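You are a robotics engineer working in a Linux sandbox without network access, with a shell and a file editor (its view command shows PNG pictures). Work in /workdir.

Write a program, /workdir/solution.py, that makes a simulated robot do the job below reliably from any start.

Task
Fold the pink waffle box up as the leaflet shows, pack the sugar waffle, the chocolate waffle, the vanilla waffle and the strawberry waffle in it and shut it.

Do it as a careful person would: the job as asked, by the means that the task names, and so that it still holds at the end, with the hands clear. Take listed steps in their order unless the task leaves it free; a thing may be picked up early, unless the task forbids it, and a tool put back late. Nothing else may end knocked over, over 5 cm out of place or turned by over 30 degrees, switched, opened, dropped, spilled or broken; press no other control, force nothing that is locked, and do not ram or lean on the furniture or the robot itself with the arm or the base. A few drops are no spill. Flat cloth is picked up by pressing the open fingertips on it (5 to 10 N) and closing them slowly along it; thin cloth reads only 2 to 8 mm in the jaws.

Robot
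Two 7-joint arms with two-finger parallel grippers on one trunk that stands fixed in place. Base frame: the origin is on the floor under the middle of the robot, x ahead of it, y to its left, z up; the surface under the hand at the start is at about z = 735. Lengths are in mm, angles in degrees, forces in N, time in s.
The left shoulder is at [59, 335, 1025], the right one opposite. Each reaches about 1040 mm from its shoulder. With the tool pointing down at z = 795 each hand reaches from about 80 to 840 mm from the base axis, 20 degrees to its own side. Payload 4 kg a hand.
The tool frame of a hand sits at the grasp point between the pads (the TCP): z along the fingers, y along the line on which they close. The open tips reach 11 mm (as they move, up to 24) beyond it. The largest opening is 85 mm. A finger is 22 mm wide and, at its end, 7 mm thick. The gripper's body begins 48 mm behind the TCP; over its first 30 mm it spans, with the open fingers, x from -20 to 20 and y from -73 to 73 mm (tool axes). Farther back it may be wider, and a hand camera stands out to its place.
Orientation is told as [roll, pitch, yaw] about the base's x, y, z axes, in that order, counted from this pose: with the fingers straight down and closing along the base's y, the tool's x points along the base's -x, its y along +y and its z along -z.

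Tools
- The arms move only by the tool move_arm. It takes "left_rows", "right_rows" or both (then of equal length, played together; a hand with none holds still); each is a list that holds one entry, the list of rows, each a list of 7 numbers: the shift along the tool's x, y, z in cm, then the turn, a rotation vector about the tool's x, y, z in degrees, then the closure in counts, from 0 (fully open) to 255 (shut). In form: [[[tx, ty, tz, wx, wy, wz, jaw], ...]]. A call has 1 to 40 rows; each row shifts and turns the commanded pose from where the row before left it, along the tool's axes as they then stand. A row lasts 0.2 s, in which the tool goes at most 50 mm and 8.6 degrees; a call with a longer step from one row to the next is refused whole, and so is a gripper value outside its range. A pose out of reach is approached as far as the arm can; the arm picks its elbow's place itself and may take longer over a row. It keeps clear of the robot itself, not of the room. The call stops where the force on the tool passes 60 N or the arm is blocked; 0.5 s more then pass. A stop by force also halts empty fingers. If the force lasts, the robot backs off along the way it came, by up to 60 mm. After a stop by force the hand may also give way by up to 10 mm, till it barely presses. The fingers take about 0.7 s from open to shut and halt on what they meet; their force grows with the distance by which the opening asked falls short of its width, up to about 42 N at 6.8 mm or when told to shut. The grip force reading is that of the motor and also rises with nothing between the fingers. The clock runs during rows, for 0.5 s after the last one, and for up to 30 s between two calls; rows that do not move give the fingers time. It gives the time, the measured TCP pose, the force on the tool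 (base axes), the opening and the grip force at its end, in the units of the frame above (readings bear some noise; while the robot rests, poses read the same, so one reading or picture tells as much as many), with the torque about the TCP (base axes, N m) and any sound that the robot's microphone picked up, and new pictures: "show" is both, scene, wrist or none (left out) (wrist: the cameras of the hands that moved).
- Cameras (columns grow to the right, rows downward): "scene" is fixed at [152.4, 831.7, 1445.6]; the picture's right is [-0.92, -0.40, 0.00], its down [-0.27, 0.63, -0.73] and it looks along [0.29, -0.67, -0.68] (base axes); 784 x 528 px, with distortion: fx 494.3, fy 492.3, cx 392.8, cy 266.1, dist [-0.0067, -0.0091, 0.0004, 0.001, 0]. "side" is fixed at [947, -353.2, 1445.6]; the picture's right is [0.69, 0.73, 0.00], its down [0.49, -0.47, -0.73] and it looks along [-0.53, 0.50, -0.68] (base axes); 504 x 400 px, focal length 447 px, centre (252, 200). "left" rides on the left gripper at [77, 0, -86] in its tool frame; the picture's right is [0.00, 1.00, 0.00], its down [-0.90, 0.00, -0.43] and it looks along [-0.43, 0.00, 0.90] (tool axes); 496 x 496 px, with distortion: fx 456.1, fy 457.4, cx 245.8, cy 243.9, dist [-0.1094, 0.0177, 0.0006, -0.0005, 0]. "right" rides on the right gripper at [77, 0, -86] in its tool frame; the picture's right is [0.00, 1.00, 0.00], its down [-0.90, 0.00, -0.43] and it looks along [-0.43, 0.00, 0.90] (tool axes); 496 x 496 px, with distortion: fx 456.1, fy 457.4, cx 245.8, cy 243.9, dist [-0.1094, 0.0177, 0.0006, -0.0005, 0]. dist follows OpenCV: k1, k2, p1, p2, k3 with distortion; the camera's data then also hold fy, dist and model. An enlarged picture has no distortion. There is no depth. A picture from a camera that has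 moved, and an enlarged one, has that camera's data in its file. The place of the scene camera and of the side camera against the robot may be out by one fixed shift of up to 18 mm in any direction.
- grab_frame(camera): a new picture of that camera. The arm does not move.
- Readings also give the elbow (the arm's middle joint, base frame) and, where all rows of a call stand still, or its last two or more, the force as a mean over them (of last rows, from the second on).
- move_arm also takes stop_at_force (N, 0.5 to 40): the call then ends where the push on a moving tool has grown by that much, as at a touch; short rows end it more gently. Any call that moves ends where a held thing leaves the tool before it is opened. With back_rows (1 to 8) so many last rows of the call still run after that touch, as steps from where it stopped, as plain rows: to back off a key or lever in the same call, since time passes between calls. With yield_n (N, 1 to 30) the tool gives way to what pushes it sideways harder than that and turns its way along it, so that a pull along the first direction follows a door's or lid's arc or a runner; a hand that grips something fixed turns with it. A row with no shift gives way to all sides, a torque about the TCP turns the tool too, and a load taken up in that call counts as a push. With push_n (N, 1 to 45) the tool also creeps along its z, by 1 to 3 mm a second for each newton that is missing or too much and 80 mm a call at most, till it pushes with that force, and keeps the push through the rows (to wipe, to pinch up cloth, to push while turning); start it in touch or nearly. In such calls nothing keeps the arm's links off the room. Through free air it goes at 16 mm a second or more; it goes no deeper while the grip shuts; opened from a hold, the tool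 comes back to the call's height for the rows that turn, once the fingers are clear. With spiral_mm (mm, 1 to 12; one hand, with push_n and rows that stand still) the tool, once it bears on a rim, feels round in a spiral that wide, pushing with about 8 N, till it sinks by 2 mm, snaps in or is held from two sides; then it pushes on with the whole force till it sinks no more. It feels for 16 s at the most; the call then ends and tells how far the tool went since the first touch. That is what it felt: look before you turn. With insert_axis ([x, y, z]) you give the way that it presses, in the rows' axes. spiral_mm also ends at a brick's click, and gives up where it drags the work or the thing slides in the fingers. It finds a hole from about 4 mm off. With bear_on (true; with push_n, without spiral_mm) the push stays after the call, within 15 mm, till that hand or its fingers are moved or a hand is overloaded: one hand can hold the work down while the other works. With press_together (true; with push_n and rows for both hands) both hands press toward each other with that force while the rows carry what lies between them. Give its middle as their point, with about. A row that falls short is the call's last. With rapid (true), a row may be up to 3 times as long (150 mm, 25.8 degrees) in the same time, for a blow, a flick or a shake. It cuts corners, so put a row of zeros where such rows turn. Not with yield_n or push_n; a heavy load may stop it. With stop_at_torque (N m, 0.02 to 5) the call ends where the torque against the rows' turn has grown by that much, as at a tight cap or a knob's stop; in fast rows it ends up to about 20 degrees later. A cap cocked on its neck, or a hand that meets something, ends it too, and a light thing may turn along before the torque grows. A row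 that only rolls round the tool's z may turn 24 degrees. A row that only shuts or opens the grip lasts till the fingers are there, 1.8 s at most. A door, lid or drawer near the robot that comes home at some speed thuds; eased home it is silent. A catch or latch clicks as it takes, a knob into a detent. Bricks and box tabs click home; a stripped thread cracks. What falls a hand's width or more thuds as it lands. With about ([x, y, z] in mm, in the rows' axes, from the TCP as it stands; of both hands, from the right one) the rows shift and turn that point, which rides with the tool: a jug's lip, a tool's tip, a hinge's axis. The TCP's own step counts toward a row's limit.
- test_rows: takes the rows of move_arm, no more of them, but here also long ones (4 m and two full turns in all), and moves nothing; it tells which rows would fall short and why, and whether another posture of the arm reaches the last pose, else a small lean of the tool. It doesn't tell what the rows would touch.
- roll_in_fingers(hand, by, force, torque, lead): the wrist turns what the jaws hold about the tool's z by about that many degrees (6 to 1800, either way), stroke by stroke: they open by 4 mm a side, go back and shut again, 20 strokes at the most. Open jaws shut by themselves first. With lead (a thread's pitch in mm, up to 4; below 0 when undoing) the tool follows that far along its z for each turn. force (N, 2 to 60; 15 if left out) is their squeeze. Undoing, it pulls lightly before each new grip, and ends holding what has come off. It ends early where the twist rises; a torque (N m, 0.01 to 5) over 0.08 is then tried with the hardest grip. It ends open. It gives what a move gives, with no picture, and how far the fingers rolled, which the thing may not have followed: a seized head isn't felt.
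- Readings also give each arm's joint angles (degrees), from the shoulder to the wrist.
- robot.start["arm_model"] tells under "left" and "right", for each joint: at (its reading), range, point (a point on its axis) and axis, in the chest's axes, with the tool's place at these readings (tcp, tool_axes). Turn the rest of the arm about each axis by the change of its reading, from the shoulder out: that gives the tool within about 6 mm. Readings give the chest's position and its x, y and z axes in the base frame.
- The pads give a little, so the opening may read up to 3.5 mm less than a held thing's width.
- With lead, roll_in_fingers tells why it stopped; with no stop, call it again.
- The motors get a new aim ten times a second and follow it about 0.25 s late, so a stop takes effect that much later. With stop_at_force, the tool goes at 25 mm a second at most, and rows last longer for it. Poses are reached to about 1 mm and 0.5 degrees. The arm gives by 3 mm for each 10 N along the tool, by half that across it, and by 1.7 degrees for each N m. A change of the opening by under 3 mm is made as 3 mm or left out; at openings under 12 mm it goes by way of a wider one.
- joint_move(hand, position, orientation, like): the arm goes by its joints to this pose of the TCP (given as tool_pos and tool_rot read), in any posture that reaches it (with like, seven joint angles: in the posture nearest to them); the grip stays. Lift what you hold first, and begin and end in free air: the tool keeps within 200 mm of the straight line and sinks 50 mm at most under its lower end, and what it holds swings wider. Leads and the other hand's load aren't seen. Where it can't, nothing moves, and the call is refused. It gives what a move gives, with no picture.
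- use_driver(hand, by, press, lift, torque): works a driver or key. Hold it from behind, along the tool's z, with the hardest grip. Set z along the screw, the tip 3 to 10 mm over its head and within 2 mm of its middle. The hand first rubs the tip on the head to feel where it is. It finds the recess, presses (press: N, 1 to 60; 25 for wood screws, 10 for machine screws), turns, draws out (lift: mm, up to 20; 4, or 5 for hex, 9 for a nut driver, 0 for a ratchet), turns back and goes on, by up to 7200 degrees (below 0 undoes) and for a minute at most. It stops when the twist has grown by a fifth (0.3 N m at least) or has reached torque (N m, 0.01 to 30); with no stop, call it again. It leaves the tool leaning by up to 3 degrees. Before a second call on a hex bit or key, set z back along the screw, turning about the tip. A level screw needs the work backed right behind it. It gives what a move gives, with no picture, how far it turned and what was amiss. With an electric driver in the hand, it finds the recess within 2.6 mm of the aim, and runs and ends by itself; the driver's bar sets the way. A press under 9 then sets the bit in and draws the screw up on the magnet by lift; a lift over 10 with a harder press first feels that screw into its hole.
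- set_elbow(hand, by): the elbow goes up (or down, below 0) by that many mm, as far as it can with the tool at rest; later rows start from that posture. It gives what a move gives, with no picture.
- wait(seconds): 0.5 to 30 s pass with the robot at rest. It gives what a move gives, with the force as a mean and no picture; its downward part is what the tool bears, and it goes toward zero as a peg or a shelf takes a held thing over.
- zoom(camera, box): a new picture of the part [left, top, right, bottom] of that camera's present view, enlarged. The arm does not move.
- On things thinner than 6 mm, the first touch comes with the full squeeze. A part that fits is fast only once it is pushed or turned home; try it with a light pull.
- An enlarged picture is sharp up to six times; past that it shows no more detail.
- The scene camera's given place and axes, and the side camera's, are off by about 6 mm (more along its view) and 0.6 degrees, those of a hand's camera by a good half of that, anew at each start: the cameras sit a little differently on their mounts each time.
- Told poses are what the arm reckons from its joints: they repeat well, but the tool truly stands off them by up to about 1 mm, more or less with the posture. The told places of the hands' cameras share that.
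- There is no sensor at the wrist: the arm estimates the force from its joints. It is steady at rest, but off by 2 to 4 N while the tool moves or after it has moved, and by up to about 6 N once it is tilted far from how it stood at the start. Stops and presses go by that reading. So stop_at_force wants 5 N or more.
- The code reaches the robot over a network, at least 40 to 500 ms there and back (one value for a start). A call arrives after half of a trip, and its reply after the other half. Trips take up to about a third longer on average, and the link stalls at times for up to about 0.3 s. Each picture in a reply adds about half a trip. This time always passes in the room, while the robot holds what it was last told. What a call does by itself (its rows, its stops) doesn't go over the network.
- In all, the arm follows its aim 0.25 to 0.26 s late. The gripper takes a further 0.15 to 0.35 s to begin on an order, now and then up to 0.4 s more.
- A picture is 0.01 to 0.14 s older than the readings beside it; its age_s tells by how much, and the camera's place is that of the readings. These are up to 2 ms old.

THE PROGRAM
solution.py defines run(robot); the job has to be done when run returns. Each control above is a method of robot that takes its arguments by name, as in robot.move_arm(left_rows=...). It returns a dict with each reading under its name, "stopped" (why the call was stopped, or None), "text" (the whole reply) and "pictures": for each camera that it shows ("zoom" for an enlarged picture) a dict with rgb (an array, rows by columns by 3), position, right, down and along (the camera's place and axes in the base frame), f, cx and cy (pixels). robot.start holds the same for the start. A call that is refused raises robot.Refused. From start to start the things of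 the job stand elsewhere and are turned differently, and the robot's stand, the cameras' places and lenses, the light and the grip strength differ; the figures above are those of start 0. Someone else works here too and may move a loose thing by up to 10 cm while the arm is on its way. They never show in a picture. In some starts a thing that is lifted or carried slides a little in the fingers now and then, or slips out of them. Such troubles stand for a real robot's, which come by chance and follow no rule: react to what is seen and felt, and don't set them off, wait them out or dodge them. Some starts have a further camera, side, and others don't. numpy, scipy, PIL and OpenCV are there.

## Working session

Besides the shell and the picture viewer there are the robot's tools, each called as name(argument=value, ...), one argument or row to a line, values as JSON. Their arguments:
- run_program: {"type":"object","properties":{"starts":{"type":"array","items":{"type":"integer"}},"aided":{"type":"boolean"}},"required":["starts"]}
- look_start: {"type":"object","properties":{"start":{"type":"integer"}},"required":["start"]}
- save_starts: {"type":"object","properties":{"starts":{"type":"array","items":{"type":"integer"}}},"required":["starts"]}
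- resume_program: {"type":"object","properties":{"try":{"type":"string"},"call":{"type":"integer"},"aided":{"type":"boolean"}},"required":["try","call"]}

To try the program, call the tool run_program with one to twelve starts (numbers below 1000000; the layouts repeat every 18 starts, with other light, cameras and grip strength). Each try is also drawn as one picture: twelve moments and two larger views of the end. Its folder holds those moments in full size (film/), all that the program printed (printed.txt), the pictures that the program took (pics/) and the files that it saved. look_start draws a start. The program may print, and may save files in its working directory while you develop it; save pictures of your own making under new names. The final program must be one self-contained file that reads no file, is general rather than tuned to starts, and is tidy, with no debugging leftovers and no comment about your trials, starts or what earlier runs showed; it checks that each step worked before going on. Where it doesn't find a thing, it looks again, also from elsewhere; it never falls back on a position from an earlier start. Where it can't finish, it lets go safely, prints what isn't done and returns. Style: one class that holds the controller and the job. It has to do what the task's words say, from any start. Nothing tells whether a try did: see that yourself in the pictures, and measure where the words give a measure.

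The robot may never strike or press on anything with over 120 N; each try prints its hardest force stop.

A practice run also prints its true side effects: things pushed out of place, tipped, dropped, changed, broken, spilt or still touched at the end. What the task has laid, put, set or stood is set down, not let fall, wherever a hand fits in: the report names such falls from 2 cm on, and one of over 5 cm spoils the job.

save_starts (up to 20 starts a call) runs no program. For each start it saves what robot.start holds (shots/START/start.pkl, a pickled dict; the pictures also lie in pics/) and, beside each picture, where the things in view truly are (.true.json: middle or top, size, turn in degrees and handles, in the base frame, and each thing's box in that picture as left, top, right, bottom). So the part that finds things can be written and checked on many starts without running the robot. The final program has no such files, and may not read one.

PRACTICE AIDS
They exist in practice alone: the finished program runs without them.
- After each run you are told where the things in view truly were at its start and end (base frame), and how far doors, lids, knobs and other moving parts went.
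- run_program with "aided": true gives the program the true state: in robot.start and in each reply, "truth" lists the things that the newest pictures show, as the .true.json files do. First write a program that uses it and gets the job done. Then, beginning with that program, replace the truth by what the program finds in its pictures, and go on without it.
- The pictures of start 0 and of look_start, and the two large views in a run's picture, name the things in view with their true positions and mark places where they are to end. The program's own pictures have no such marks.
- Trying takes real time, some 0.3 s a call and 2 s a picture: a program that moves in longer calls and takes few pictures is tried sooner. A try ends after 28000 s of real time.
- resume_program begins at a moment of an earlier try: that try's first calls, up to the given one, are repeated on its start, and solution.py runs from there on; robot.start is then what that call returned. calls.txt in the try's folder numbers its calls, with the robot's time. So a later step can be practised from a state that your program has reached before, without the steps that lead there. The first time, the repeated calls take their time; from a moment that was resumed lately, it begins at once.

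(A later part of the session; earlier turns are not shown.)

View /tmp/sheet.png

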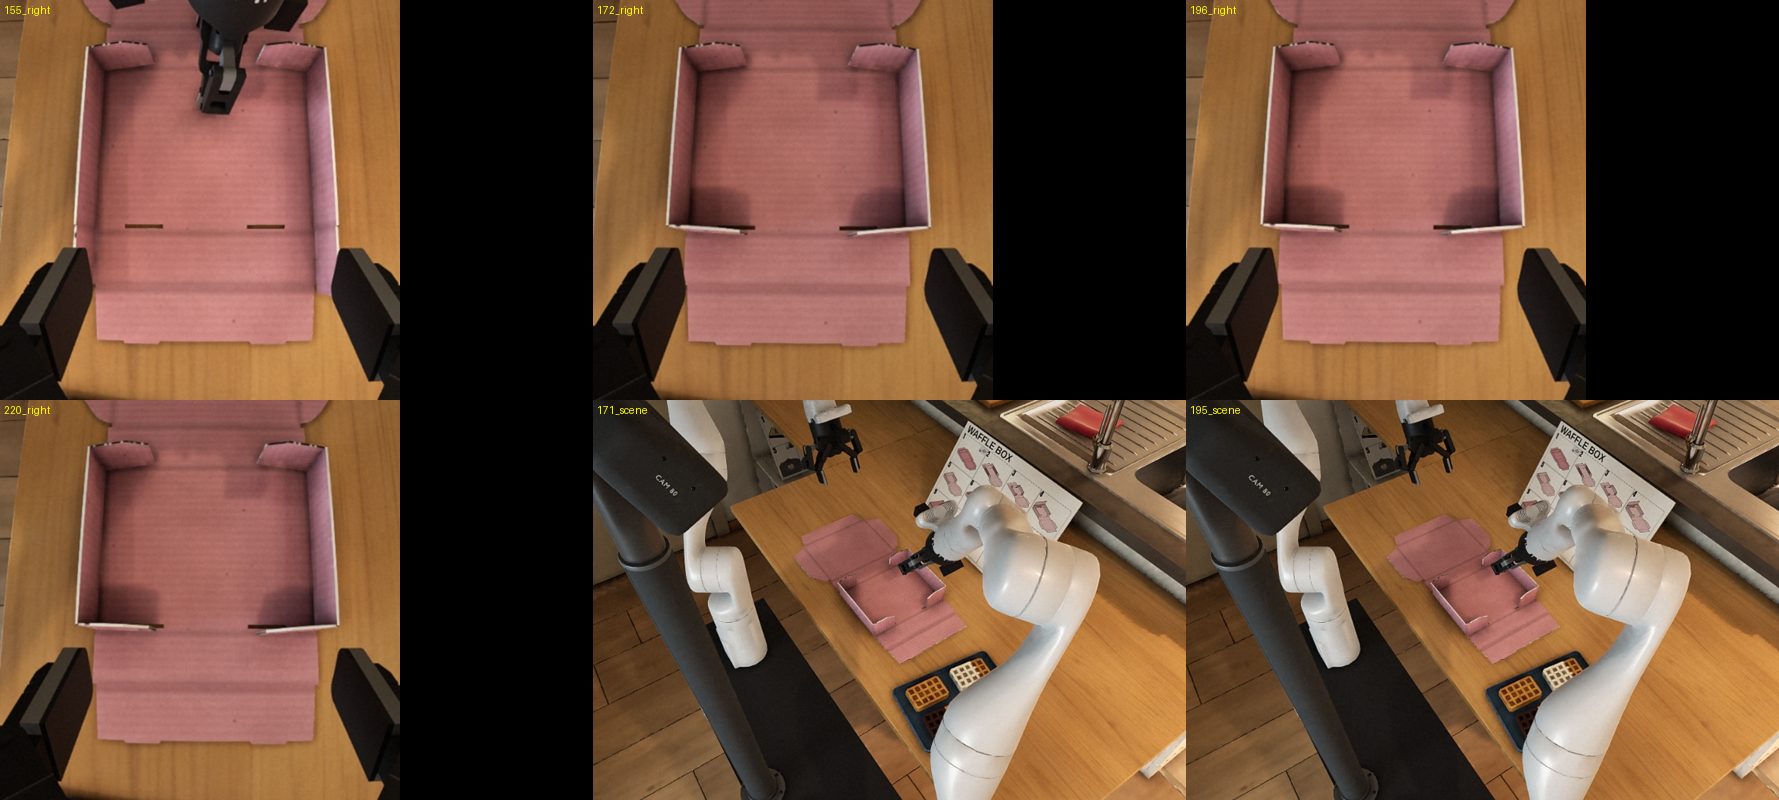

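```bash
cd /workdir; cat src/c_see.py; cat rep.py; cat fake.py
```

```text
    # ---------------------------------------------------------------- finding things

    def seen(self, view, points):
        """Points of the base frame in the axes of a view's camera."""
        return in_camera(view, self.mounts[view["camera"]], points)

    def agreement(self, views, colour, poses, inside, outside=None):
        """For each pose of a thing: how well its points show in its colour, and those around it as table."""
        score = np.zeros(len(poses))
        for view in views:
            own, wood = view[colour].astype(np.float32), view["wood"].astype(np.float32)
            for points, image in ((inside, own - 2 * wood), (outside, 0.5 * wood - own)):
                if points is not None:
                    score += in_batches(poses, lambda some: sample(image, to_pixels(view, self.seen(view, placed(some, points)))).mean(1))
        return score

    def search(self, views, colour, around, reach, swing, inside, outside=None, step=12.0):
        """The pose of a thing that agrees best with the views, and how well it does."""
        best = np.asarray(around, float)
        for _ in range(3):
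            poses = best + grid(steps(reach, step), steps(reach, step), steps(swing, step / 3))
            score = self.agreement(views, colour, poses, inside, outside)
            best = poses[np.argmax(score - 1e-5 * np.linalg.norm(poses - best, axis=1))]
            reach, swing, step = 1.5 * step, step / 2, step / 3
        return best, score.max()

    def patch(self, views, colour, size, height=0.0):
        """The middle of the square of this size, on the table in reach, that shows most of a colour."""
        xs, ys = np.arange(150.0, 900.0, 10.0), np.arange(-600.0, 800.0, 10.0)
        points = grid(xs, ys, [TABLE + height])
        votes = sum(sample(view[colour] - 1.0 * view["wood"], to_pixels(view, self.seen(view, points))) for view in views)
        votes = cv2.blur(np.maximum(votes, -0.2).reshape(len(xs), len(ys)), (int(size / 10),) * 2)
        return np.array([*points[np.argmax(votes), :2], 0.0])

    def box_points(self, **changes):
        """Points all over the box as it is folded now, or with some angles changed, in the box frame."""
        panels, points, _ = edge_points(24.0)
        middles = np.array([[*outline.mean(0), 0.0] for *_, outline in PANELS.values()])
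        return folded({**self.angles, **changes}, panels, points + 0.05 * (middles[panels] - points))

    def box_mask(self, view):
        """The pixels of a view that the box should cover."""
        faces = [np.c_[outline, np.full(len(outline), side * CARD / 2)] @ axes.T + origin
                 for axes, origin, (*_, outline) in zip(*panel_frames(self.angles), PANELS.values()) for side in (-1, 1)]
        return silhouette(view, [self.seen(view, placed(self.box, face)) for face in faces])

    def outline_matches(self, view, reach):
        """Pairs the box's outline, as it should show, with the nearest edges between pink and table.

        Gives the points' panels, their places in them, the outline's normals and the edges' pixels.
        """
        panels, points, directions = edge_points(5.0)

        def shown(which, local):
            return self.seen(view, placed(self.box, folded(self.angles, which, local)))

        mask = self.box_mask(view)
        middle = shown(panels, points)
        pixels = to_pixels(view, middle)
        normals = (to_pixels(view, shown(panels, points + directions)) - pixels)[:, ::-1] * (1, -1)
        normals /= np.linalg.norm(normals, axis=1, keepdims=True) + 1e-9
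        normals *= np.sign(sample(mask, pixels - 4 * normals) - sample(mask, pixels + 4 * normals))[:, None]
        face = np.sign(np.sum((to_pixels(view, shown(panels, points + UP)) - pixels) * normals, 1))
        points = points + face[:, None] * CARD / 2 * UP
        pixels = to_pixels(view, shown(panels, points))
        keep = (middle[:, 2] > 40) & (sample(mask, pixels + 2 * normals) < 0.2) & (sample(mask, pixels - 4 * normals) > 0.8)
        keep &= sample(mask, pixels + 7 * normals) < 0.2

        scale = view["lens"][0, 0] / np.maximum(middle[:, 2], 40.0)
        fringe = (FRINGE * scale + 0.3)[:, None] * normals
        offsets = steps(min(45.0, np.max(scale[keep], initial=1.0) * reach + 2.0), 1.0)
        line = (pixels + fringe)[:, None] + offsets[:, None] * normals[:, None]
        level = sample(view["yellowness"], line) - 0.33
        inward = (2.5 + 1.5 * scale)[:, None, None] * normals[:, None]
        edge = (level < 0) & (np.roll(level, -1, 1) >= 0) & (np.abs(offsets) < scale[:, None] * reach + 1.0)
        edge &= (sample(view["pink"], line - inward) > 0.9) & (sample(view["wood"], line + 3 * normals[:, None]) > 0.9)
        edge[:, -1] = False
        rows = np.flatnonzero(keep & edge.any(1))
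        nearest = np.argmin(np.where(edge, np.abs(offsets + 0.5), np.inf), 1)[rows]
        offset = offsets[nearest] + level[rows, nearest] / (level[rows, nearest] - level[rows, nearest + 1])
        return panels[rows], points[rows], normals[rows], pixels[rows] + offset[:, None] * normals[rows]

    def fit_box(self, views, creases=(), cameras=(), reaches=(12.0, 6.0, 3.0)):
        """Fits the box's pose, the angles of some creases and the mounts of some cameras to its outline.

        Gives the length of outline that agrees.
        """
        def state():
            return np.r_[self.box, [self.angles[name] for name in creases], *[self.mounts[name] for name in cameras]]

        def adopt(values):
            self.box = values[:3].copy()
            self.angles.update(zip(creases, values[3:]))
            self.mounts.update(zip(cameras, values[3 + len(creases):].reshape(-1, 6).copy()))

        def misses(values):
            adopt(values)
            result = []
            for view, (panels, points, normals, pixels) in zip(views, matches):
                shown = self.seen(view, placed(self.box, folded(self.angles, panels, points)))
                scale = view["lens"][0, 0] / shown[:, 2]
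                result.append(np.sum((to_pixels(view, shown) - pixels) * normals, 1) / np.hypot(0.8, 0.7 * scale))
            return np.concatenate(result)

        expected = np.r_[state()[:3 + len(creases)], np.zeros(6 * len(cameras))]
        doubt = np.r_[3.0, 3.0, 1.0, [4.0] * len(creases), *[MOUNT_DOUBT[name in (LEFT, RIGHT)] for name in cameras]]
        for reach in reaches:
            matches = [self.outline_matches(view, reach) for view in views]
            softness = max(1.0, reach / 4)
            fit = least_squares(lambda values: np.r_[soften(misses(values), softness), (values - expected) / doubt],
                                state(), method="lm", diff_step=1e-5, x_scale=doubt, ftol=1e-4)
            agreeing = np.abs(misses(fit.x)) < 1.5
        return 5.0 * agreeing.sum()

    def true_cameras(self, views):
        """Fits the cameras' mounts to the box's outline: first on the hands, then the fixed ones, which may be far off."""
        near = list(filter(on_hand, views))
        self.box, _ = self.search(near, "pink", self.box, 60.0, 8.0, self.box_points())
        self.fit_box(near, cameras=(LEFT, RIGHT), reaches=(25.0, 12.0))
        for camera in self.mounts.keys() - {LEFT, RIGHT}:
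            own = [view for view in views if view["camera"] == camera]
            shown, _ = self.search(own, "pink", self.box, 72.0, 0.0, self.box_points())
            self.mounts[camera][:3] += own[0]["axes"][:, :2] @ (self.box - shown)[:2]
        self.fit_box(views, cameras=list(self.mounts), reaches=(12.0, 12.0, 6.0, 3.0))

    def take(self, *cameras):
        """New views from these cameras, or from all."""
        return [make_view(name, self.robot.grab_frame(camera=name)["pictures"][name], self.casts[name]) for name in cameras or self.mounts]

    def balance(self, views):
        """Learns each camera's colour cast from these views, and gives them back without it."""
        self.casts = {camera: colour_cast([view for view in views if view["camera"] == camera]) for camera in self.casts}
        return [make_view(view["camera"], view["picture"], self.casts[view["camera"]]) for view in views]

    def track(self, views, colour, pose, inside, outside=None):
        """A thing's pose, which is changed only where another one agrees clearly better with the views."""
        best, score = self.search(views, colour, pose, 120.0, 30.0, inside, outside, step=15.0)
        return best if score > self.agreement(views, colour, pose[None], inside, outside)[0] + 0.25 else pose

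    def on_table_colour(self, view):
        """The share of the box's points that a view shows as table, of those that it shows as table or box."""
        pixels = to_pixels(view, self.seen(view, placed(self.box, self.box_points())))
        wood, pink = sample(view["wood"], pixels).sum(), sample(view["pink"], pixels).sum()
        return wood / (wood + pink + 30.0)

    def scan_crease(self, views, crease):
        """Sets a crease to the angle with which the box covers most pink and least table; the front wall stops at the ears."""
        expected, scores = self.angles[crease], {}
        for angle in np.r_[expected, np.arange(0.0, 90.0 if crease == "front wall" else 125.0, 8.0)]:
            self.angles[crease] = angle
            scores[angle] = -2.0 * abs(angle - expected)
            for view in views:
                mask = self.box_mask(view).astype(bool)
                area = (np.linalg.norm(view["position"] - self.at(0, 0, 0)) / view["lens"][0, 0]) ** 2
                scores[angle] += min(area, 1.5) * (int(view["pink"][mask].sum()) - int(view["wood"][mask].sum()))
        self.angles[crease] = max(scores, key=scores.get)

    def locate_box(self, views, creases=()):
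        """Updates the box's pose and the angles of these creases; tells whether the views bear them out.

        A lid that is nearly shut has no outline of its own, so its angle is told only by what it covers.
        """
        for crease in creases:
            self.scan_crease(views, crease)
        before = self.box
        self.box = self.track(views, "pink", self.box, self.box_points())
        if self.box is not before:
            self.fit_box(views, reaches=(25.0, 12.0))
            for crease in creases:
                self.scan_crease(views, crease)
        raised = [crease for crease in PANELS if crease in (*creases, "floor") and crease != "lid" and self.angles[crease] > 0.0]
        outline = self.fit_box(views, raised)
        return outline > 400.0 and max(map(self.on_table_colour, views)) < 0.3

    def locate_tray(self, views):
        """Finds the tray, where a hand's camera shows something blue with waffles on it, or follows it if it has been moved."""
        ring = np.vstack([grid(np.linspace(-0.9, 0.9, 10), [-1, 1], [1]), grid([-1, 1], np.linspace(-0.9, 0.9, 10), [1])])
        points = np.vstack([ring * (TRAY - (4, 4, 2)), ring * (TRAY - (12, 12, 7))]), ring * (TRAY + (10, 10, -12))
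        if self.tray is not None:
            self.tray = self.track(views, "blue", self.tray, *points)
            return
        for view in filter(on_hand, views):
            middle = view["position"] + view["axes"][2] * (TABLE - view["position"][2]) / view["axes"][2, 2]
            waffles = [pose for pose, *_ in self.find_waffles(view, middle, reach=300.0)]
            if len(waffles) > 1:
                pose, score = self.search(views, "blue", np.mean(waffles, 0), 110.0, 90.0, *points)
                if score > 0.6 and sum(on_tray(pose, waffle) for waffle in waffles) > 1:
                    self.tray = pose
                    return

    def locate_leaflet(self, views):
        """Finds the leaflet, or follows it if it has been moved."""
        across = np.linspace(-1, 1, 13) * (LEAFLET_HALF_WIDTH - 4)
        face = grid([0.0], across, [3.0, 8.0, 50.0, 110.0])
        beside = grid([0.0], np.array([-1, 1]) * (LEAFLET_HALF_WIDTH + 12), np.arange(5.0, 50.0, 10.0))
        face, beside = (points + LEAFLET_SLOPE * points[:, 2:] * ACROSS for points in (face, beside))
        points = face, np.vstack([beside, grid([-5.0, -20.0], across, [0.0])])
        if self.leaflet is None:
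            middle = self.patch(filter(on_hand, views), "white", 200.0)
            pose, _ = self.search(views, "white", middle - (100.0, 0.0, 0.0), 200.0, 45.0, *points, step=18.0)
        else:
            pose = self.track(views, "white", self.leaflet, *points)
        if pose is not self.leaflet:
            pose, score = self.search(views, "white", pose, 120.0, 4.0, *points, step=6.0)
            self.leaflet = pose if score > 0.6 else self.leaflet

    def locate_neighbours(self, views):
        self.locate_tray(views)
        self.locate_leaflet(views)

    def find_waffles(self, view, middle, top=24.0, reach=220.0):
        """The waffles around a point whose tops lie about this high over the table: pose, top and flavour, clearest first.

        They are known by their five by three dark pockets, and told apart by the colour of the ridges.
        One whose pockets show clearly too large or too small lies higher or lower than that.
        """
        offsets = steps(reach, 1.0)
        pixels = to_pixels(view, self.seen(view, placed((*middle[:2], 0.0), grid(offsets, offsets, [top]))))
        red = sample(view["rgb"][..., 0], pixels).reshape(len(offsets), -1)
        light = np.log(red + 8.0)
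        depth = cv2.GaussianBlur(light, (0, 0), 5.0) - cv2.GaussianBlur(light, (0, 0), 1.3)
        contrast = np.sqrt(cv2.GaussianBlur(depth ** 2, (0, 0), 4.0) + 0.07 ** 2)
        depth = cv2.GaussianBlur(np.tanh(2.0 * depth / contrast), (0, 0), 1.0)
        pockets = grid(steps(2, 1.0), steps(1, 1.0), [0.0]) * (*POCKET_PITCH, 0.0)
        ridges = np.vstack([grid(np.arange(-2.5, 3), steps(1, 1.0), [0.0]), grid(steps(2, 1.0), np.arange(-1.5, 2), [0.0])])
        ridges *= (*POCKET_PITCH, 0.0)

        def score(poses, size=1.0):
            values = [sample(depth, placed(poses, size * points)[..., 1::-1] + reach).mean(1) for points in (pockets, ridges)]
            return values[0] - values[1]

        smooth = cv2.GaussianBlur(depth, (0, 0), 2.5)
        spots = np.argwhere((smooth == cv2.dilate(smooth, np.ones((7, 7)))) & (smooth > 0.3)) - reach
        poses = np.array([(*spot, yaw) for spot in spots for yaw in np.arange(0.0, 180.0, 4.0)]).reshape(-1, 3)
        waffles = []
        for pose in poses[np.argsort(-score(poses))[:200]]:
            for step in (1.0, 0.3):
                near = pose + step * grid(*[steps(3, 1.0)] * 3)
                pose = near[np.argmax(score(near))]
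            waffles.append(max((score(pose[None], size)[0], size, *pose) for size in 1.0 + steps(0.13, 0.02)))
        found = []
        for value, size, x, y, yaw in sorted(waffles, reverse=True):
            shown = np.array([middle[0] + x, middle[1] + y, yaw])
            point = np.array([*shown[:2], TABLE + top])
            if abs(size - 1.0) > 0.05:
                point = view["position"] + (point - view["position"]) / size
            pose, height = np.array([*point[:2], yaw]), point[2] - TABLE
            overlaps = any(np.all(np.abs(within(other, placed(pose, pockets))) < WAFFLE, 1).any() for other, *_ in found)
            if value > 1.15 and not overlaps:
                found.append((pose, height, self.flavour(view, placed(shown, size * ridges + top * UP))))
        return found

    def flavour(self, view, ridges):
        pixels = to_pixels(view, self.seen(view, ridges))
        light, redness, yellowness = (sample(view[name], pixels) for name in ("light", "redness", "yellowness"))
        look = np.array([np.median(light) / np.percentile(light, 85), np.median(redness), np.median(yellowness)])
        return min(FLAVOURS, key=lambda flavour: np.linalg.norm(look - FLAVOURS[flavour]))

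import json,glob,pickle,numpy as np,cv2,sys,os
import solution as S
np.set_printoptions(precision=2,suppress=True,linewidth=200)
def pics(run):
    out=[]
    for f in sorted(glob.glob(f'runs/{run}/pics/*.json')):
        n,cam=os.path.basename(f)[:-5].split('_'); out.append((int(n),cam,f))
    return out
def load(f):
    d=json.load(open(f)); d['rgb']=cv2.imread(f[:-4]+'png')[...,::-1]; return d
class Fake:
    class Refused(Exception): pass
    def __init__(s,run):
        s.p=pics(run); s.start=dict(pickle.load(open('shots/3017/start.pkl','rb')))
        s.start['pictures']={c:load(f) for c in ('scene','right','left','side') for n,cc,f in s.p if n==0 and cc==c}; s.p=[x for x in s.p if x[0]]; s.i=0
    def grab_frame(s,camera):
        n,c,f=s.p[s.i]; s.i+=1; assert c==camera,(n,c,camera); return {'pictures':{c:load(f)}}
class J(S.WaffleBoxJob):
    def travel(s,h,g,a,*r,**k): s.aim[h]=(g,a)
    swing_to=travel
    talk=True
    def search(s,views,colour,around,*a,**k):
        r=super().search(views,colour,around,*a,**k)
        if colour!='pink' and s.talk: print('  search',colour,len(views),around,'->',r[0],round(r[1],2))
        return r
if __name__=='__main__':
    j=J(Fake(sys.argv[1])); j.survey(); print(j.box,j.tray,j.leaflet,j.robot.p[j.robot.i][0]); print(j.mounts)
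# dry run against a kinematic stand-in: catches typos before a real try, and tells how near the hands come to each other
import sys,pickle,os,numpy as np,json
from scipy.spatial.transform import Rotation as Ro
k=int(sys.argv[1]); src=open('/workdir/solution.py').read(); os.makedirs('/tmp/fake',exist_ok=True); os.chdir('/tmp/fake'); os.system('rm -f /tmp/fake/*')
G={}; exec(compile(src,'solution.py','exec'),G)
def balls(w):
    t=G['tip_reach'](w); B=[]
    for s in(-1,1):
        B+=[(0,s*(w/2+3),t-8,11),(0,s*(w/2+10),t-28,14),(0,s*(w/2+15),t-48,20),(0,s*42,-62,24),(55,s*22,-125,28)]
    return np.array(B+[(0,0,-85,42),(77,0,-98,26),(-25,0,-104,32)]+[(0,0,-z,50) for z in range(125,330,25)])
class R:
    Refused=KeyError
    def __init__(s):
        s.start=pickle.load(open(f'/workdir/shots/{k}/start.pkl','rb')); s.r={a:b for a,b in s.start.items() if a not in('pictures','arm_model')}; s.r['text']=''; s.near={}
    def pose(s,h): return np.array(s.r[h+'_tool_pos']),Ro.from_euler('xyz',s.r[h+'_tool_rot'],degrees=True).as_matrix()@G['TOOL_DOWN']
    def gap(s):
        P=[]
        for h in('left','right'):
            p,A=s.pose(h); b=balls(min(85,s.r[h+'_width'])); P.append((p+b[:,:3]@A.T,b[:,3]))
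        d=(np.linalg.norm(P[0][0][:,None]-P[1][0][None],axis=2)-P[0][1][:,None]-P[1][1][None]).min()
        f=sys._getframe(); names=[]
        while f: names.append(f.f_code.co_name); f=f.f_back
        key='/'.join(n for n in names[::-1] if n not in('<module>','run','script','whole','fold','<lambda>','call','move','move_arm','gap'))
        s.near[key]=min(s.near.get(key,999),d)
    def move_arm(s,**kw):
        s.r=dict(s.r)
        for h in('left','right'):
            if h+'_rows' in kw:
                rows=kw[h+'_rows'][0]; assert 1<=len(rows)<=40
                p,A=s.pose(h)
                for w in rows:
                    assert np.linalg.norm(w[:3])<=5 and np.linalg.norm(w[3:6])<=8.6 and 0<=w[6]<=255,w
                    p=p+A@w[:3]*10; A=A@Ro.from_rotvec(w[3:6],degrees=True).as_matrix()
                    s.r[h+'_tool_pos']=list(p); s.r[h+'_tool_rot']=list(Ro.from_matrix(A@G['TOOL_DOWN']).as_euler('xyz',degrees=True)); s.r[h+'_width']=85*(1-w[6]/255); s.gap()
                s.r[h+'_wrist_force']=[0,0,kw.get('push_n',0)]; s.r['clock']+=.2*len(rows)+.7
        json.dumps(kw); return s.r
    def joint_move(s,hand,position,orientation,like):
        json.dumps([position,orientation,like]); s.r=dict(s.r); s.r[hand+'_tool_pos']=position; s.r[hand+'_tool_rot']=orientation; s.gap(); return s.r
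    def wait(s,seconds): assert .5<=seconds<=30; s.r['clock']+=seconds; return s.r
    def grab_frame(s,camera): return dict(s.r,pictures={camera:s.start['pictures'][camera]})
J=G['WaffleBoxJob']; real=J.locate_box
def lb(s,v,c=()):
    a=dict(s.angles); b=s.box
    if not hasattr(s,'once') and c: s.once=1; real(s,v,c)
    s.angles=a; s.box=b; return True
J.locate_box=lb; J.packed=lambda s:(s.__dict__.setdefault('np',[]).append(0),set(list(G['BEDS'])[:len(s.np)-1]))[1]; J.waffle_near=lambda s,f,p,t:np.array([p[0],p[1],s.box[2]])
r=R(); G['run'](r); print('clock',r.r['clock'])
for key,d in r.near.items():
    if d<70: print(f'{d:5.0f}',key)
```

```bash
cd /workdir; cat src/a_head.py
```

```text
"""Folds a roll-front waffle box from its flat blank, packs four waffles in it and shuts it.

Box frame: origin on the table under the middle of the box's floor, y from the front wall to the lid,
x across and away from the robot, z up. A pose on the table is (x, y, yaw).
Lengths are in mm, angles in degrees, forces in N.
"""
import re

import cv2
import numpy as np
from scipy.optimize import least_squares
from scipy.spatial.transform import Rotation

LEFT, RIGHT = "left", "right"
ACROSS, UP = np.array([1.0, 0.0, 0.0]), np.array([0.0, 0.0, 1.0])
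TOOL_DOWN = np.diag([-1.0, 1.0, -1.0])
TABLE = 735.0

# The arms and their grippers.
FULL_OPENING = 85.0
PAD_HALF_WIDTH, PAD_THICKNESS = 11.0, 6.5
GIVE_SIDEWAYS, GIVE_DOWN = 0.7, 0.6
WRIST_TO_TCP, SHORTEST_REACH, LONGEST_REACH = 309.5, 252.0, 700.0
PRESSING_REACH, PRESSING_MOMENT = 835.0, 25000.0
MIDDLE_YAW = {LEFT: 120.0, RIGHT: -100.0}

# How far the mount of a fixed camera and that of a hand's camera may be off: shifts, then turns.
MOUNT_DOUBT = (np.array([6.0, 6.0, 8.0, 0.3, 0.3, 0.3]), np.array([1.5, 1.5, 2.0, 0.15, 0.15, 0.15]))

# The redness and the yellowness of the table and of the card, and how far the card's colour shows beyond its edges.
WOOD, PINK = (0.37, 0.6), (0.42, 0.02)
FRINGE = 1.7

# The blank, measured between the middles of its creases.
CARD = 2.0
HALF_X, HALF_Y = 106.3, 85.5
WALL, RIM, INNER = 48.5, 5.7, 45.5
EAR_Y = 82.7
LID, LID_HALF_X, WING, FLAP = 161.5, 102.0, 38.5, 40.0
LID_Y = HALF_Y + WALL

# The openings with which a hand holds the rolled front wall.
LOOSE_PINCH, TIGHT_PINCH = 8.3, 4.0


def strip(root, end, length):
    """The outline of a panel with these half widths at its crease and at its end."""
    return np.array([(-root, 0.0), (root, 0.0), (end, length), (-end, length)])


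FRONT_EAR = np.array([(1.2, 0.0), (45.6, 0.0), (45.6, 40.0), (35.2, 58.3), (1.2, 58.3)])
BACK_EAR = np.array([(1.2, 0.0), (45.6, 0.0), (45.6, 37.0), (35.6, 54.6), (1.2, 54.6)])
WING_OUTLINE = np.array([(4.5, 0.0), (157.0, 0.0), (139.6, 39.8), (51.5, 39.8), (34.0, 31.0), (19.5, 20.3), (10.0, 10.0)])

# Each panel: the one it hangs on, its crease's place and heading there, and its outline (x along the crease).
# The floor and the back wall hang on the crease between them, and their angles count from the table.
PANELS = {
    "floor": (None, (0.0, HALF_Y), 180.0, strip(HALF_X, HALF_X, 2 * HALF_Y)),
    "far wall": ("floor", (-HALF_X, HALF_Y), 90.0, strip(EAR_Y, EAR_Y, 47.7)),
    "near wall": ("floor", (HALF_X, HALF_Y), -90.0, strip(EAR_Y, EAR_Y, 47.7)),
    "far front ear": ("far wall", (EAR_Y, 0.0), -90.0, FRONT_EAR * (-1, 1)),
    "far back ear": ("far wall", (-EAR_Y, 0.0), 90.0, BACK_EAR),
    "near front ear": ("near wall", (-EAR_Y, 0.0), 90.0, FRONT_EAR),
    "near back ear": ("near wall", (EAR_Y, 0.0), -90.0, BACK_EAR * (-1, 1)),
    "front wall": ("floor", (0.0, 2 * HALF_Y), 0.0, strip(105.5, 105.5, WALL)),
    "rim": ("front wall", (0.0, WALL), 0.0, strip(102.5, 102.5, RIM)),
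    "inner wall": ("rim", (0.0, RIM), 0.0, strip(102.5, 100.3, INNER + 0.5)),
    "back wall": (None, (0.0, HALF_Y), 0.0, strip(105.5, 105.5, WALL)),
    "lid": ("back wall", (0.0, WALL), 0.0, strip(LID_HALF_X, LID_HALF_X, LID)),
    "far wing": ("lid", (LID_HALF_X, 0.0), -90.0, WING_OUTLINE * (-1, 1)),
    "near wing": ("lid", (-LID_HALF_X, 0.0), 90.0, WING_OUTLINE),
    "flap": ("lid", (0.0, LID), 0.0, strip(96.3, 85.2, FLAP + 0.7)),
}

# The least, the usual and the greatest angles of an open box that rests on its lid, and of one that stands on its floor.
ON_LID = {"floor": (25.0, 38.0, 70.0), "back wall": (-10.0, 0.0, 10.0)}
ON_FLOOR = {"floor": (-10.0, 0.0, 10.0), "back wall": (25.0, 36.0, 70.0)}

# The other things: half sizes, and the leaflet's face from the middle of its foot.
TRAY = np.array([85.0, 125.0, 12.0])
WAFFLE = np.array([42.0, 27.5, 20.0])
POCKET_PITCH = np.array([15.6, 16.3])
LEAFLET_HALF_WIDTH, LEAFLET_SLOPE = 210.0, 0.506

# How the waffles' ridges look: their lightness against the lightest part, their redness and their yellowness.
FLAVOURS = {"sugar": (0.88, 0.47, 0.8), "chocolate": (0.52, 0.48, 0.34),
            "vanilla": (0.84, 0.12, 0.2), "strawberry": (0.88, 0.56, 0.02)}

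# Where each waffle goes in the box, and how the hand leans there so that its knuckles clear the nearest wall.
BEDS = {"sugar": (47.5, 40.0, -3.0), "chocolate": (-47.5, 40.0, -3.0),
        "vanilla": (47.5, -27.0, 6.0), "strawberry": (-47.5, -27.0, 6.0)}

# The fingertips' heights with a waffle, that of its top as it crosses a wall, and the grip that leaves no dent.
CARRYING_HEIGHT, LOWEST_HEIGHT, CROSSING_TOP = 45.0, 7.0, 84.0
GRIP_OPENING, EMPTY_GRIP, LIGHT_GRIP = 49.6, 0.5, (1.3, 6.5)

# How far from a waffle's middle the walls must be for the fingers to get down beside it.
FINGER_ROOM = np.array([12.0, 46.0, 0.0])

# Where the box is taken to slide it. The first of these panels that stands higher than its angle decides:
# that angle, the hand, its place in the box frame, its yaw, and the fingertips' height.
HANDLES = {"floor": (20.0, LEFT, HALF_X, 72.0, 270.0, 34.0), "back wall": (20.0, RIGHT, 0.0, RIM / 2 - HALF_Y, 0.0, 33.0),
           "far wall": (60.0, LEFT, HALF_X, 0.0, 90.0, 14.0), "near wall": (60.0, LEFT, -HALF_X, 0.0, 90.0, 14.0)}

# The outermost places of the hands in each step: hand, fingertips in the box frame, yaw, lean toward +y, opening.
STATIONS = {
    "far wall": [(RIGHT, -70, 0, 2, -90, -20, 85), (LEFT, 176, 0, 0, 0, 0, 70), (LEFT, 110, 0, 14, 90, 0, 45)],
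    "near wall": [(RIGHT, 30, 0, 2, -90, -20, 85), (LEFT, -176, 0, 0, 0, 0, 70)],
    "back ears": [(RIGHT, 0, -35, 2, -90, -20, 85), (LEFT, 141, 137, 17, 90, 0, 22), (LEFT, -141, 137, 17, 90, 0, 22)],
    "front ears": [(RIGHT, 141, -137, 17, -90, -12, 22), (RIGHT, -141, -137, 17, -90, 0, 22)],
    "front wall": [(RIGHT, 0, -206, 0, -90, 0, 60), (RIGHT, 0, -60, 9, 0, 0, 40), (LEFT, 110, 0, 14, 90, 0, 45)],
    "back wall": [(LEFT, 106, 60, 20, 270, -43, 30), (LEFT, 106, 105, 26, 270, 47, 0), (RIGHT, 0, 82, 121, -90, -35, 85)],
    "far wing": [(RIGHT, -62, 219, 2, -90, -36, 85), (LEFT, 162, 229, 0, 0, 0, 55), (LEFT, 110, 72, 34, 270, 0, 45)],
    "near wing": [(RIGHT, 25, 219, 2, -90, -36, 85), (LEFT, -162, 229, 0, 0, 0, 55)],
    "flap": [(RIGHT, 0, 195, 2, -90, -36, 85), (LEFT, 0, 356, 0, 270, 0, 70)],
    "setting upright": [(LEFT, 106, 78, 32, 270, 29, 30), (LEFT, 106, 60, 20, 270, -10, 30)],
    "packing": [(RIGHT, 46, 40, 12, 0, 0, 58), (RIGHT, -46, -27, 16, 0, 0, 58)],
    "lid": [(LEFT, 0, 348, 45, 180, 33, 76), (LEFT, 0, 55, 26, 180, 33, 76)],
}
# The steps that are best done at one place, with the pose of the box that suits the arms best.
STAGES = [(("far wall", "near wall", "back ears", "front ears", "front wall", "back wall"), (480.0, 220.0, 0.0)),
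          (("far wing", "near wing", "flap", "setting upright", "packing", "lid"), (480.0, 50.0, 0.0))]


def sin(angle):
    return np.sin(np.radians(angle))


def cos(angle):
    return np.cos(np.radians(angle))


def turn(axis, angle):
    """The matrix of a turn about an axis."""
    return cv2.Rodrigues(np.radians(angle) * np.asarray(axis, float))[0]


def wrap(angle, period=360.0):
    return (angle + period / 2) % period - period / 2


def attitude(yaw, lean_x=0.0, lean_y=0.0):
    """Tool axes for fingers that point down, with the wrist leaning toward +x and +y."""
    return turn([-lean_y, lean_x, 0.0], 1.0) @ turn(UP, yaw) @ TOOL_DOWN


def attitude_of(axes):
    """The yaw and the two leans that give these tool axes."""
    back = -axes[:, 2]
    lean = np.degrees(np.arccos(np.clip(back[2], -1, 1))) * back[:2] / max(np.hypot(*back[:2]), 1e-9)
    upright = turn([lean[1], -lean[0], 0.0], 1.0) @ axes @ TOOL_DOWN
    return np.array([np.degrees(np.arctan2(upright[1, 0], upright[0, 0])), *lean])


def tip_reach(opening):
    """How far the fingertips stand beyond the TCP."""
    return 23.7 - 0.94 * (56.96 - np.sqrt(57.15 ** 2 - (opening / 2 - 4.7) ** 2))


def hand_corners(opening):
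    """The outermost points of a hand and its camera, in the tool frame."""
    tip, knuckle = tip_reach(opening), opening / 2 + 33.0
    half = np.array([(11, opening / 2 + PAD_THICKNESS, tip), (-11, opening / 2 + PAD_THICKNESS, tip),
                     (20, knuckle, tip - 37), (-20, knuckle, tip - 37), (20, max(knuckle, 62), -45), (-20, max(knuckle, 62), -45),
                     (-55, 20, -104), (99, 17, -85), (78, 47, -140)])
    return np.vstack([half, half * (1, -1, 1)])


def placed(poses, points):
    """Points of a thing in the base frame, for one pose of it or for an array of poses."""
    x, y, yaw = np.moveaxis(np.asarray(poses, float)[..., None], -2, 0)
    u, v, w = np.asarray(points, float).T
    return np.stack([x + u * cos(yaw) - v * sin(yaw), y + u * sin(yaw) + v * cos(yaw), TABLE + w + 0 * x], -1)


def within(pose, points):
    """Points of the base frame in the frame of a thing."""
    return (points - [pose[0], pose[1], TABLE]) @ turn(UP, pose[2])


def on_tray(tray, pose):
    """Whether a pose lies within the tray's outline."""
    return bool(np.all(np.abs(within(tray, np.array([*pose[:2], TABLE]))[:2]) < TRAY[:2]))


def grid(*axes):
    """All combinations of these values, one to a row."""
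    return np.stack(np.meshgrid(*axes, indexing="ij"), -1).reshape(-1, len(axes))


def steps(reach, step):
    return np.arange(-(reach // step), reach // step + 1) * step


def in_batches(poses, function):
    """A function's value for each of many poses, worked out a few at a time to spare memory."""
    return np.concatenate([function(poses[first:first + 400]) for first in range(0, len(poses), 400)])


def panel_frames(angles):
    """The axes and the origin of each panel in the box frame, with the creases at these angles."""
    frames = {None: (np.eye(3), CARD / 2 * UP)}
    for name, (parent, crease, heading, _) in PANELS.items():
        axes, origin = frames[parent]
        frames[name] = axes @ turn(UP, heading) @ turn(ACROSS, angles[name]), origin + axes[:, :2] @ crease
    return np.array([frames[name][0] for name in PANELS]), np.array([frames[name][1] for name in PANELS])


def folded(angles, panels, points):
    """Points, each given in the frame of its panel, in the box frame."""
    axes, origins = panel_frames(angles)
    return np.einsum("nij,nj->ni", axes[panels], points) + origins[panels]


def edge_points(spacing):
    """Points along the panels' outlines: their panels, places and directions."""
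    rows = []
    for panel, (*_, outline) in enumerate(PANELS.values()):
        for start, end in zip(outline, np.roll(outline, -1, 0)):
            length = np.linalg.norm(end - start)
            rows += [(panel, *(start + (end - start) * (i + 0.5) / (length // spacing)), 0.0, *(end - start) / length, 0.0)
                     for i in range(int(length // spacing))]
    rows = np.array(rows)
    return rows[:, 0].astype(int), rows[:, 1:4], rows[:, 4:]


# ---------------------------------------------------------------- pictures

def make_view(camera, picture, cast=(0.0, 0.0)):
    """A picture without its distortion and its colour cast, with its pixels sorted by colour."""
    lens = np.array([[picture["f"], 0, picture["cx"]], [0, picture.get("fy", picture["f"]), picture["cy"]], [0, 0, 1]], float)
    rgb = cv2.undistort(np.ascontiguousarray(picture["rgb"]), lens, np.array(picture.get("dist", np.zeros(5)), float))
    red, green, blue = cv2.split(cv2.GaussianBlur(rgb.astype(np.float32), (0, 0), 0.8) + 4.0)
    redness, yellowness = np.log(red / green) - float(cast[0]), np.log(green / blue) - float(cast[1])
    return {"camera": camera, "picture": picture, "cast": cast, "lens": lens, "rgb": rgb,
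            "redness": redness, "yellowness": yellowness, "light": green,
            "position": np.array(picture["position"], float),
            "axes": np.array([picture["right"], picture["down"], picture["along"]], float),
            "pink": (redness > 0.24) & (yellowness < 0.3) & (red > 40),
            "wood": (redness > 0.18) & (yellowness > 0.36) & (red > 40),
            "blue": (redness < -0.03) & (yellowness < 0.05) & (green > 15) & (green < 90),
            "white": (np.abs(redness) < 0.17) & (yellowness < 0.3) & (green > 80)}


def on_hand(view):
    return view["camera"] in (LEFT, RIGHT)


def in_camera(view, mount, points):
    """Points in a camera's axes, given its mount's error: a shift and a rotation vector."""
    return ((points - view["position"]) @ view["axes"].T - mount[:3]) @ turn(mount[3:], 1.0)


def to_pixels(view, points):
    """Where points, given in a camera's axes, show in its picture."""
    depth = np.where(points[..., 2:] > 10.0, points[..., 2:], 1e-3)
    return points[..., :2] / depth * view["lens"].diagonal()[:2] + view["lens"][:2, 2]


def sample(image, pixels):
    """The picture's values at these pixels, interpolated; zero outside it."""
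    flat = np.clip(pixels.reshape(-1, 2), -9, 9999).astype(np.float32)
    flat = np.vstack([flat, np.zeros((1000 - len(flat) % 1000, 2), np.float32)]).reshape(-1, 1000, 2)
    values = cv2.remap(image.astype(np.float32), flat, None, cv2.INTER_LINEAR)
    return values.ravel()[:pixels.size // 2].reshape(pixels.shape[:-1])


def colour_cast(views):
    """How far the redness and the yellowness of the table and the card are off in these views of one camera."""
    points = grid(np.arange(300.0, 700.0, 10.0), np.arange(-450.0, 650.0, 10.0), [TABLE])
    colours = []
    for view in views:
        pixels = to_pixels(view, in_camera(view, np.zeros(6), points))
        pixels = pixels[sample(view["light"], pixels) > 40.0]
        colours.extend(np.c_[sample(view["redness"], pixels), sample(view["yellowness"], pixels)] + view["cast"])
    colours, shifts = np.reshape(colours, (-1, 2)), (steps(0.45, 0.02), steps(0.29, 0.02))
    casts, shares = grid(*shifts), []
    for usual in (WOOD, PINK):
        red, yellow = (np.exp(-((shift[:, None] - off) / 0.07) ** 2) for shift, off in zip(shifts, (colours - usual).T))
        shares.append((red @ yellow.T).ravel() / (len(colours) + 100))
    return casts[np.argmax(np.log(np.add(shares, 0.03)).sum(0) - 6.0 * np.sum(casts ** 2, 1))]


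def silhouette(view, polygons):
    """The pixels that polygons, given in a camera's axes, cover."""
    mask = np.zeros(view["pink"].shape, np.uint8)
    for polygon in polygons:
        corners = []
        for start, end in zip(polygon, np.roll(polygon, -1, 0)):
            if start[2] > 15.0:
                corners.append(start)
            if (start[2] > 15.0) != (end[2] > 15.0):
                corners.append(start + (end - start) * (15.0 - start[2]) / (end[2] - start[2]))
        if corners:
            cv2.fillPoly(mask, [np.round(to_pixels(view, np.array(corners)) * 8).astype(np.int32)], 1, shift=3)
    return mask


def soften(misses, scale):
    """Residuals whose squares grow slowly beyond this scale, so that false matches count little."""
    return np.sign(misses) * scale * np.sqrt(np.log1p((misses / scale) ** 2))
```

```bash
cd /workdir; cat src/b_arm.py; cat src/z_run.py
```

```text
class WaffleBoxJob:
    """The controller of the two arms and the job that they do."""

    def __init__(self, robot):
        self.robot = robot
        self.reading = robot.start
        chest = np.array(robot.start["chest axes"], float).T
        self.shoulder = {hand: robot.start["chest position"] + chest @ robot.start["arm_model"][hand]["point"][1] for hand in (LEFT, RIGHT)}
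        self.aim = {hand: self.pose(hand) for hand in (LEFT, RIGHT)}
        self.opening = {hand: FULL_OPENING for hand in (LEFT, RIGHT)}
        self.relief = {}
        self.clicks = 0
        self.pinched = self.carrying = False
        self.mounts = {camera: np.zeros(6) for camera in robot.start["pictures"]}
        self.casts = {camera: np.zeros(2) for camera in self.mounts}
        self.angles = dict.fromkeys(PANELS, 0.0)
        self.box, self.tray, self.leaflet = np.zeros(3), None, None

    # ---------------------------------------------------------------- arms

    def pose(self, hand):
        """The measured TCP and tool axes."""
        angles = Rotation.from_euler("xyz", self.reading[hand + "_tool_rot"], degrees=True)
        return np.array(self.reading[hand + "_tool_pos"], float), angles.as_matrix() @ TOOL_DOWN

    def force(self, hand):
        return np.array(self.reading[hand + "_wrist_force"], float)

    def is_empty(self, hand):
        """Whether the fingers squeeze nothing, in two readings running."""
        if self.reading[hand + "_gripper_force"] < EMPTY_GRIP:
            self.rest(0.5)
        return self.reading[hand + "_gripper_force"] < EMPTY_GRIP

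    def move(self, hand, way, step=45.0, **options):
        """Goes straight through the waypoints (TCP, axes[, opening]); a repeated one waits for a row.

        Tells whether the hand got to the end. Card that slides off the fingers stops a call, but not the move;
        nor does a waffle that only slides in them.
        """
        place, axes = self.aim[hand]
        poses, rows = [], []
        for goal, goal_axes, *opening in way:
            self.opening[hand] = opening[0] if opening else self.opening[hand]
            jaw = int(round(255 * (1 - self.opening[hand] / FULL_OPENING)))
            rotation = Rotation.from_matrix(axes.T @ goal_axes).as_rotvec(degrees=True)
            count = int(max(1, np.ceil(np.linalg.norm(goal - place) / step), np.ceil(np.linalg.norm(rotation) / 8.0)))
            shift, rotation = (goal - place) / count, rotation / count
            for _ in range(count):
                rows.append([*map(float, axes.T @ shift / 10), *map(float, rotation), jaw])
                place, axes = place + shift, axes @ turn(rotation, 1.0)
                poses.append((place, axes, self.opening[hand]))
        self.aim[hand] = place, axes
        for first in range(0, len(rows), 40):
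            reply = self.reading = self.robot.move_arm(**{hand + "_rows": [rows[first:first + 40]]}, **options)
            self.clicks += str(reply.get("heard")).count("click")
            if self.carrying and self.is_empty(hand):
                self.carrying = False
                raise RuntimeError("a waffle has slipped out of the fingers")
            if reply["stopped"] or "out of reach" in reply["text"]:
                self.aim[hand] = self.pose(hand)
                slid = re.search(r"row (\d+).*held thing", reply["stopped"] or "")
                if not slid:
                    return False
                return self.move(hand, poses[first + int(slid[1]):] or poses[-1:], step, **options)
        return True

    def shift(self, hand, by, step=45.0, **options):
        place, axes = self.aim[hand]
        return self.move(hand, [(place + by, axes)], step, **options)

    def rest(self, seconds):
        self.reading = self.robot.wait(seconds=seconds)

    def travel(self, hand, goal, goal_axes, opening=None, height=130.0):
        """Rises to this height over the table, crosses over, turning the way the wrist allows, and comes down."""
        place, axes = self.aim[hand]
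        level = TABLE + height + tip_reach(0.0)
        start = np.array([place[0], place[1], max(place[2], level)])
        end = np.array([goal[0], goal[1], max(goal[2], level)])
        first, last = attitude_of(axes), attitude_of(goal_axes)
        first[0], last[0] = MIDDLE_YAW[hand] + wrap(np.array([first[0], last[0]]) - MIDDLE_YAW[hand])
        count = int(max(np.linalg.norm(end - start) / 44, np.linalg.norm(last - first) / 7.8)) + 1
        way = [(start + t * (end - start), attitude(*(first + t * (last - first)))) for t in np.linspace(0, 1, count + 1)]
        opening = self.opening[hand] if opening is None else opening
        way = [way[0]] + [(*pose, opening) for pose in way[1:] + [(goal, goal_axes)]]
        if not self.move(hand, way):
            raise RuntimeError(f"the {hand} hand did not get to its place")

    def swing_to(self, hand, goal, goal_axes):
        """Goes by the joints to a pose in free air, into a posture with the elbow outward and room for the wrist to turn."""
        mirror = 1.0 if hand == RIGHT else -1.0
        bearing = mirror * np.degrees(np.arctan2(*(goal - self.shoulder[hand])[1::-1]))
        roll = min(160.0 + mirror * attitude_of(goal_axes)[0] - bearing, 165.0)
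        like = [float(bearing) - 20.0, 35.0, -30.0, 85.0, 15.0, 65.0, float(roll)]
        orientation = Rotation.from_matrix(goal_axes @ TOOL_DOWN).as_euler("xyz", degrees=True)
        try:
            self.reading = self.robot.joint_move(hand=hand, position=goal.tolist(), orientation=orientation.tolist(), like=like)
        except self.robot.Refused:
            self.travel(hand, goal, goal_axes)
        self.aim[hand] = self.pose(hand)

    # ---------------------------------------------------------------- box frame

    def at(self, x, y, z):
        """A point of the box frame in the base frame."""
        return np.array([*self.box[:2], TABLE]) + self.along(x, y, z)

    def along(self, x, y, z):
        """A vector of the box frame in the base frame."""
        return turn(UP, self.box[2]) @ [x, y, z]

    def axes(self, yaw, lean_x=0.0, lean_y=0.0):
        """An attitude that is told in the box frame."""
        return turn(UP, self.box[2]) @ attitude(yaw, lean_x, lean_y)

    @staticmethod
    def tip_at(point, axes, opening):
        """The TCP pose that puts the middle between the fingertips over a point, their lowest corner at its height."""
        drop = PAD_HALF_WIDTH * abs(axes[2, 0]) + (opening / 2 + PAD_THICKNESS) * abs(axes[2, 1])
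        return point + drop * UP - tip_reach(opening) * axes[:, 2], axes

    def confirm_box(self):
        """Refines the box's pose from new views; it must not have changed much."""
        before = self.box
        if not self.locate_box(self.take()) or np.linalg.norm(self.box - before) > 12.0:
            raise RuntimeError("the box is not where it was")

    def approach(self, hand, goal, goal_axes, opening, height=70.0):
        """Travels to over a pose at the box, higher if its floor is raised, and comes down if the box is still there."""
        height += HALF_Y * sin(self.angles["floor"])
        self.travel(hand, np.array([*goal[:2], TABLE + height + tip_reach(0.0)]), goal_axes, opening, height)
        self.confirm_box()
        if not self.move(hand, [(goal, goal_axes)]):
            raise RuntimeError(f"the {hand} hand met something over the box")

    def hold(self, hand, x, y, axes, push=34.0, against=(0.0, 0.0), height=70.0, level=CARD):
        """Presses the card on the table with both fingertips, till that hand is lifted off.

        The arm pushes sideways as it gives; that push is taken out, or turned against the one to come.
        """
        self.approach(hand, *self.tip_at(self.at(x, y, level + 3), axes, FULL_OPENING), FULL_OPENING, height)
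        free = self.force(hand)
        most = min(push, PRESSING_MOMENT / np.linalg.norm((self.aim[hand][0] - self.shoulder[hand])[:2]))
        for push in (float(most), 0.8 * float(most)):
            press = dict(push_n=push, bear_on=True, insert_axis=[float(v) for v in -UP @ axes])
            self.move(hand, [self.aim[hand]] * 4, **press)
            sideways = (self.force(hand) - free - self.along(*against, 0.0)) * [1, 1, 0]
            if self.move(hand, [(self.aim[hand][0] + GIVE_SIDEWAYS * sideways, axes)] * 3, **press):
                break
        self.relief[hand] = GIVE_DOWN * push * UP - GIVE_SIDEWAYS * sideways
        self.confirm_box()
        if (self.force(hand) - free)[2] < 0.4 * push:
            raise RuntimeError(f"the {hand} hand does not hold the box down")

    def lift_off(self, hand):
        """Unloads a hand that presses along the way it was loaded, so that it drags nothing, and lifts it."""
        start = self.pose(hand)[0]
        place, axes = self.aim[hand]
        eased = place + self.relief.pop(hand, 0.0)
        self.move(hand, [(eased, axes), (eased + 25.0 * UP, axes)], step=10.0)
        for _ in range(2):
            self.aim[hand] = self.pose(hand)
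            if self.aim[hand][0][2] > start[2] + 12:
                break
            self.shift(hand, 25.0 * UP, step=12.5)
        self.aim[hand] = self.pose(hand)

    def drag(self, handle, goal):
        """Takes the box by a standing wall and slides it to a new pose (x, y, yaw)."""
        hand, x, y, yaw, tips = handle
        axes = self.axes(yaw)
        place = self.tip_at(self.at(x, y, tips), axes, 0.0)[0]
        over = place + 4.0 * np.sign(self.along(x, y, 0.0) @ axes[:, 1]) * axes[:, 1]
        self.approach(hand, over, axes, 45.0)
        self.move(hand, [(over, axes, 20.0), (place, axes, 0.0)] + [(place, axes)] * 4)
        origin = self.at(0, 0, 0)
        change = np.r_[goal[:2] - self.box[:2], 0.0]
        swing = wrap(goal[2] - self.box[2])
        way = [(origin + t * change + turn(UP, t * swing) @ (place - origin), turn(UP, t * swing) @ axes)
               for t in np.linspace(0, 1, 2 + int(max(np.linalg.norm(change) / 20, abs(swing) / 4)))]
        self.box = np.array(goal, float)
        self.move(hand, way + way[-1:] + [(*way[-1], 45.0)] * 4)

    def work(self):
        """Does the job; where it can't be finished, lets go and tells what is left to do."""
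        undone = ["whole job"]
        try:
            self.survey()
            plan = self.plan()
            for index, step in enumerate(plan):
                undone = [name for name, *_ in plan[index:]]
                self.fold(*step)
            print("The box is folded, packed and shut.")
        except (RuntimeError, self.robot.Refused) as trouble:
            print(f"Giving up: {trouble}. Not done: {', '.join(undone)}.")
            self.let_go()


def run(robot):
    WaffleBoxJob(robot).work()
```

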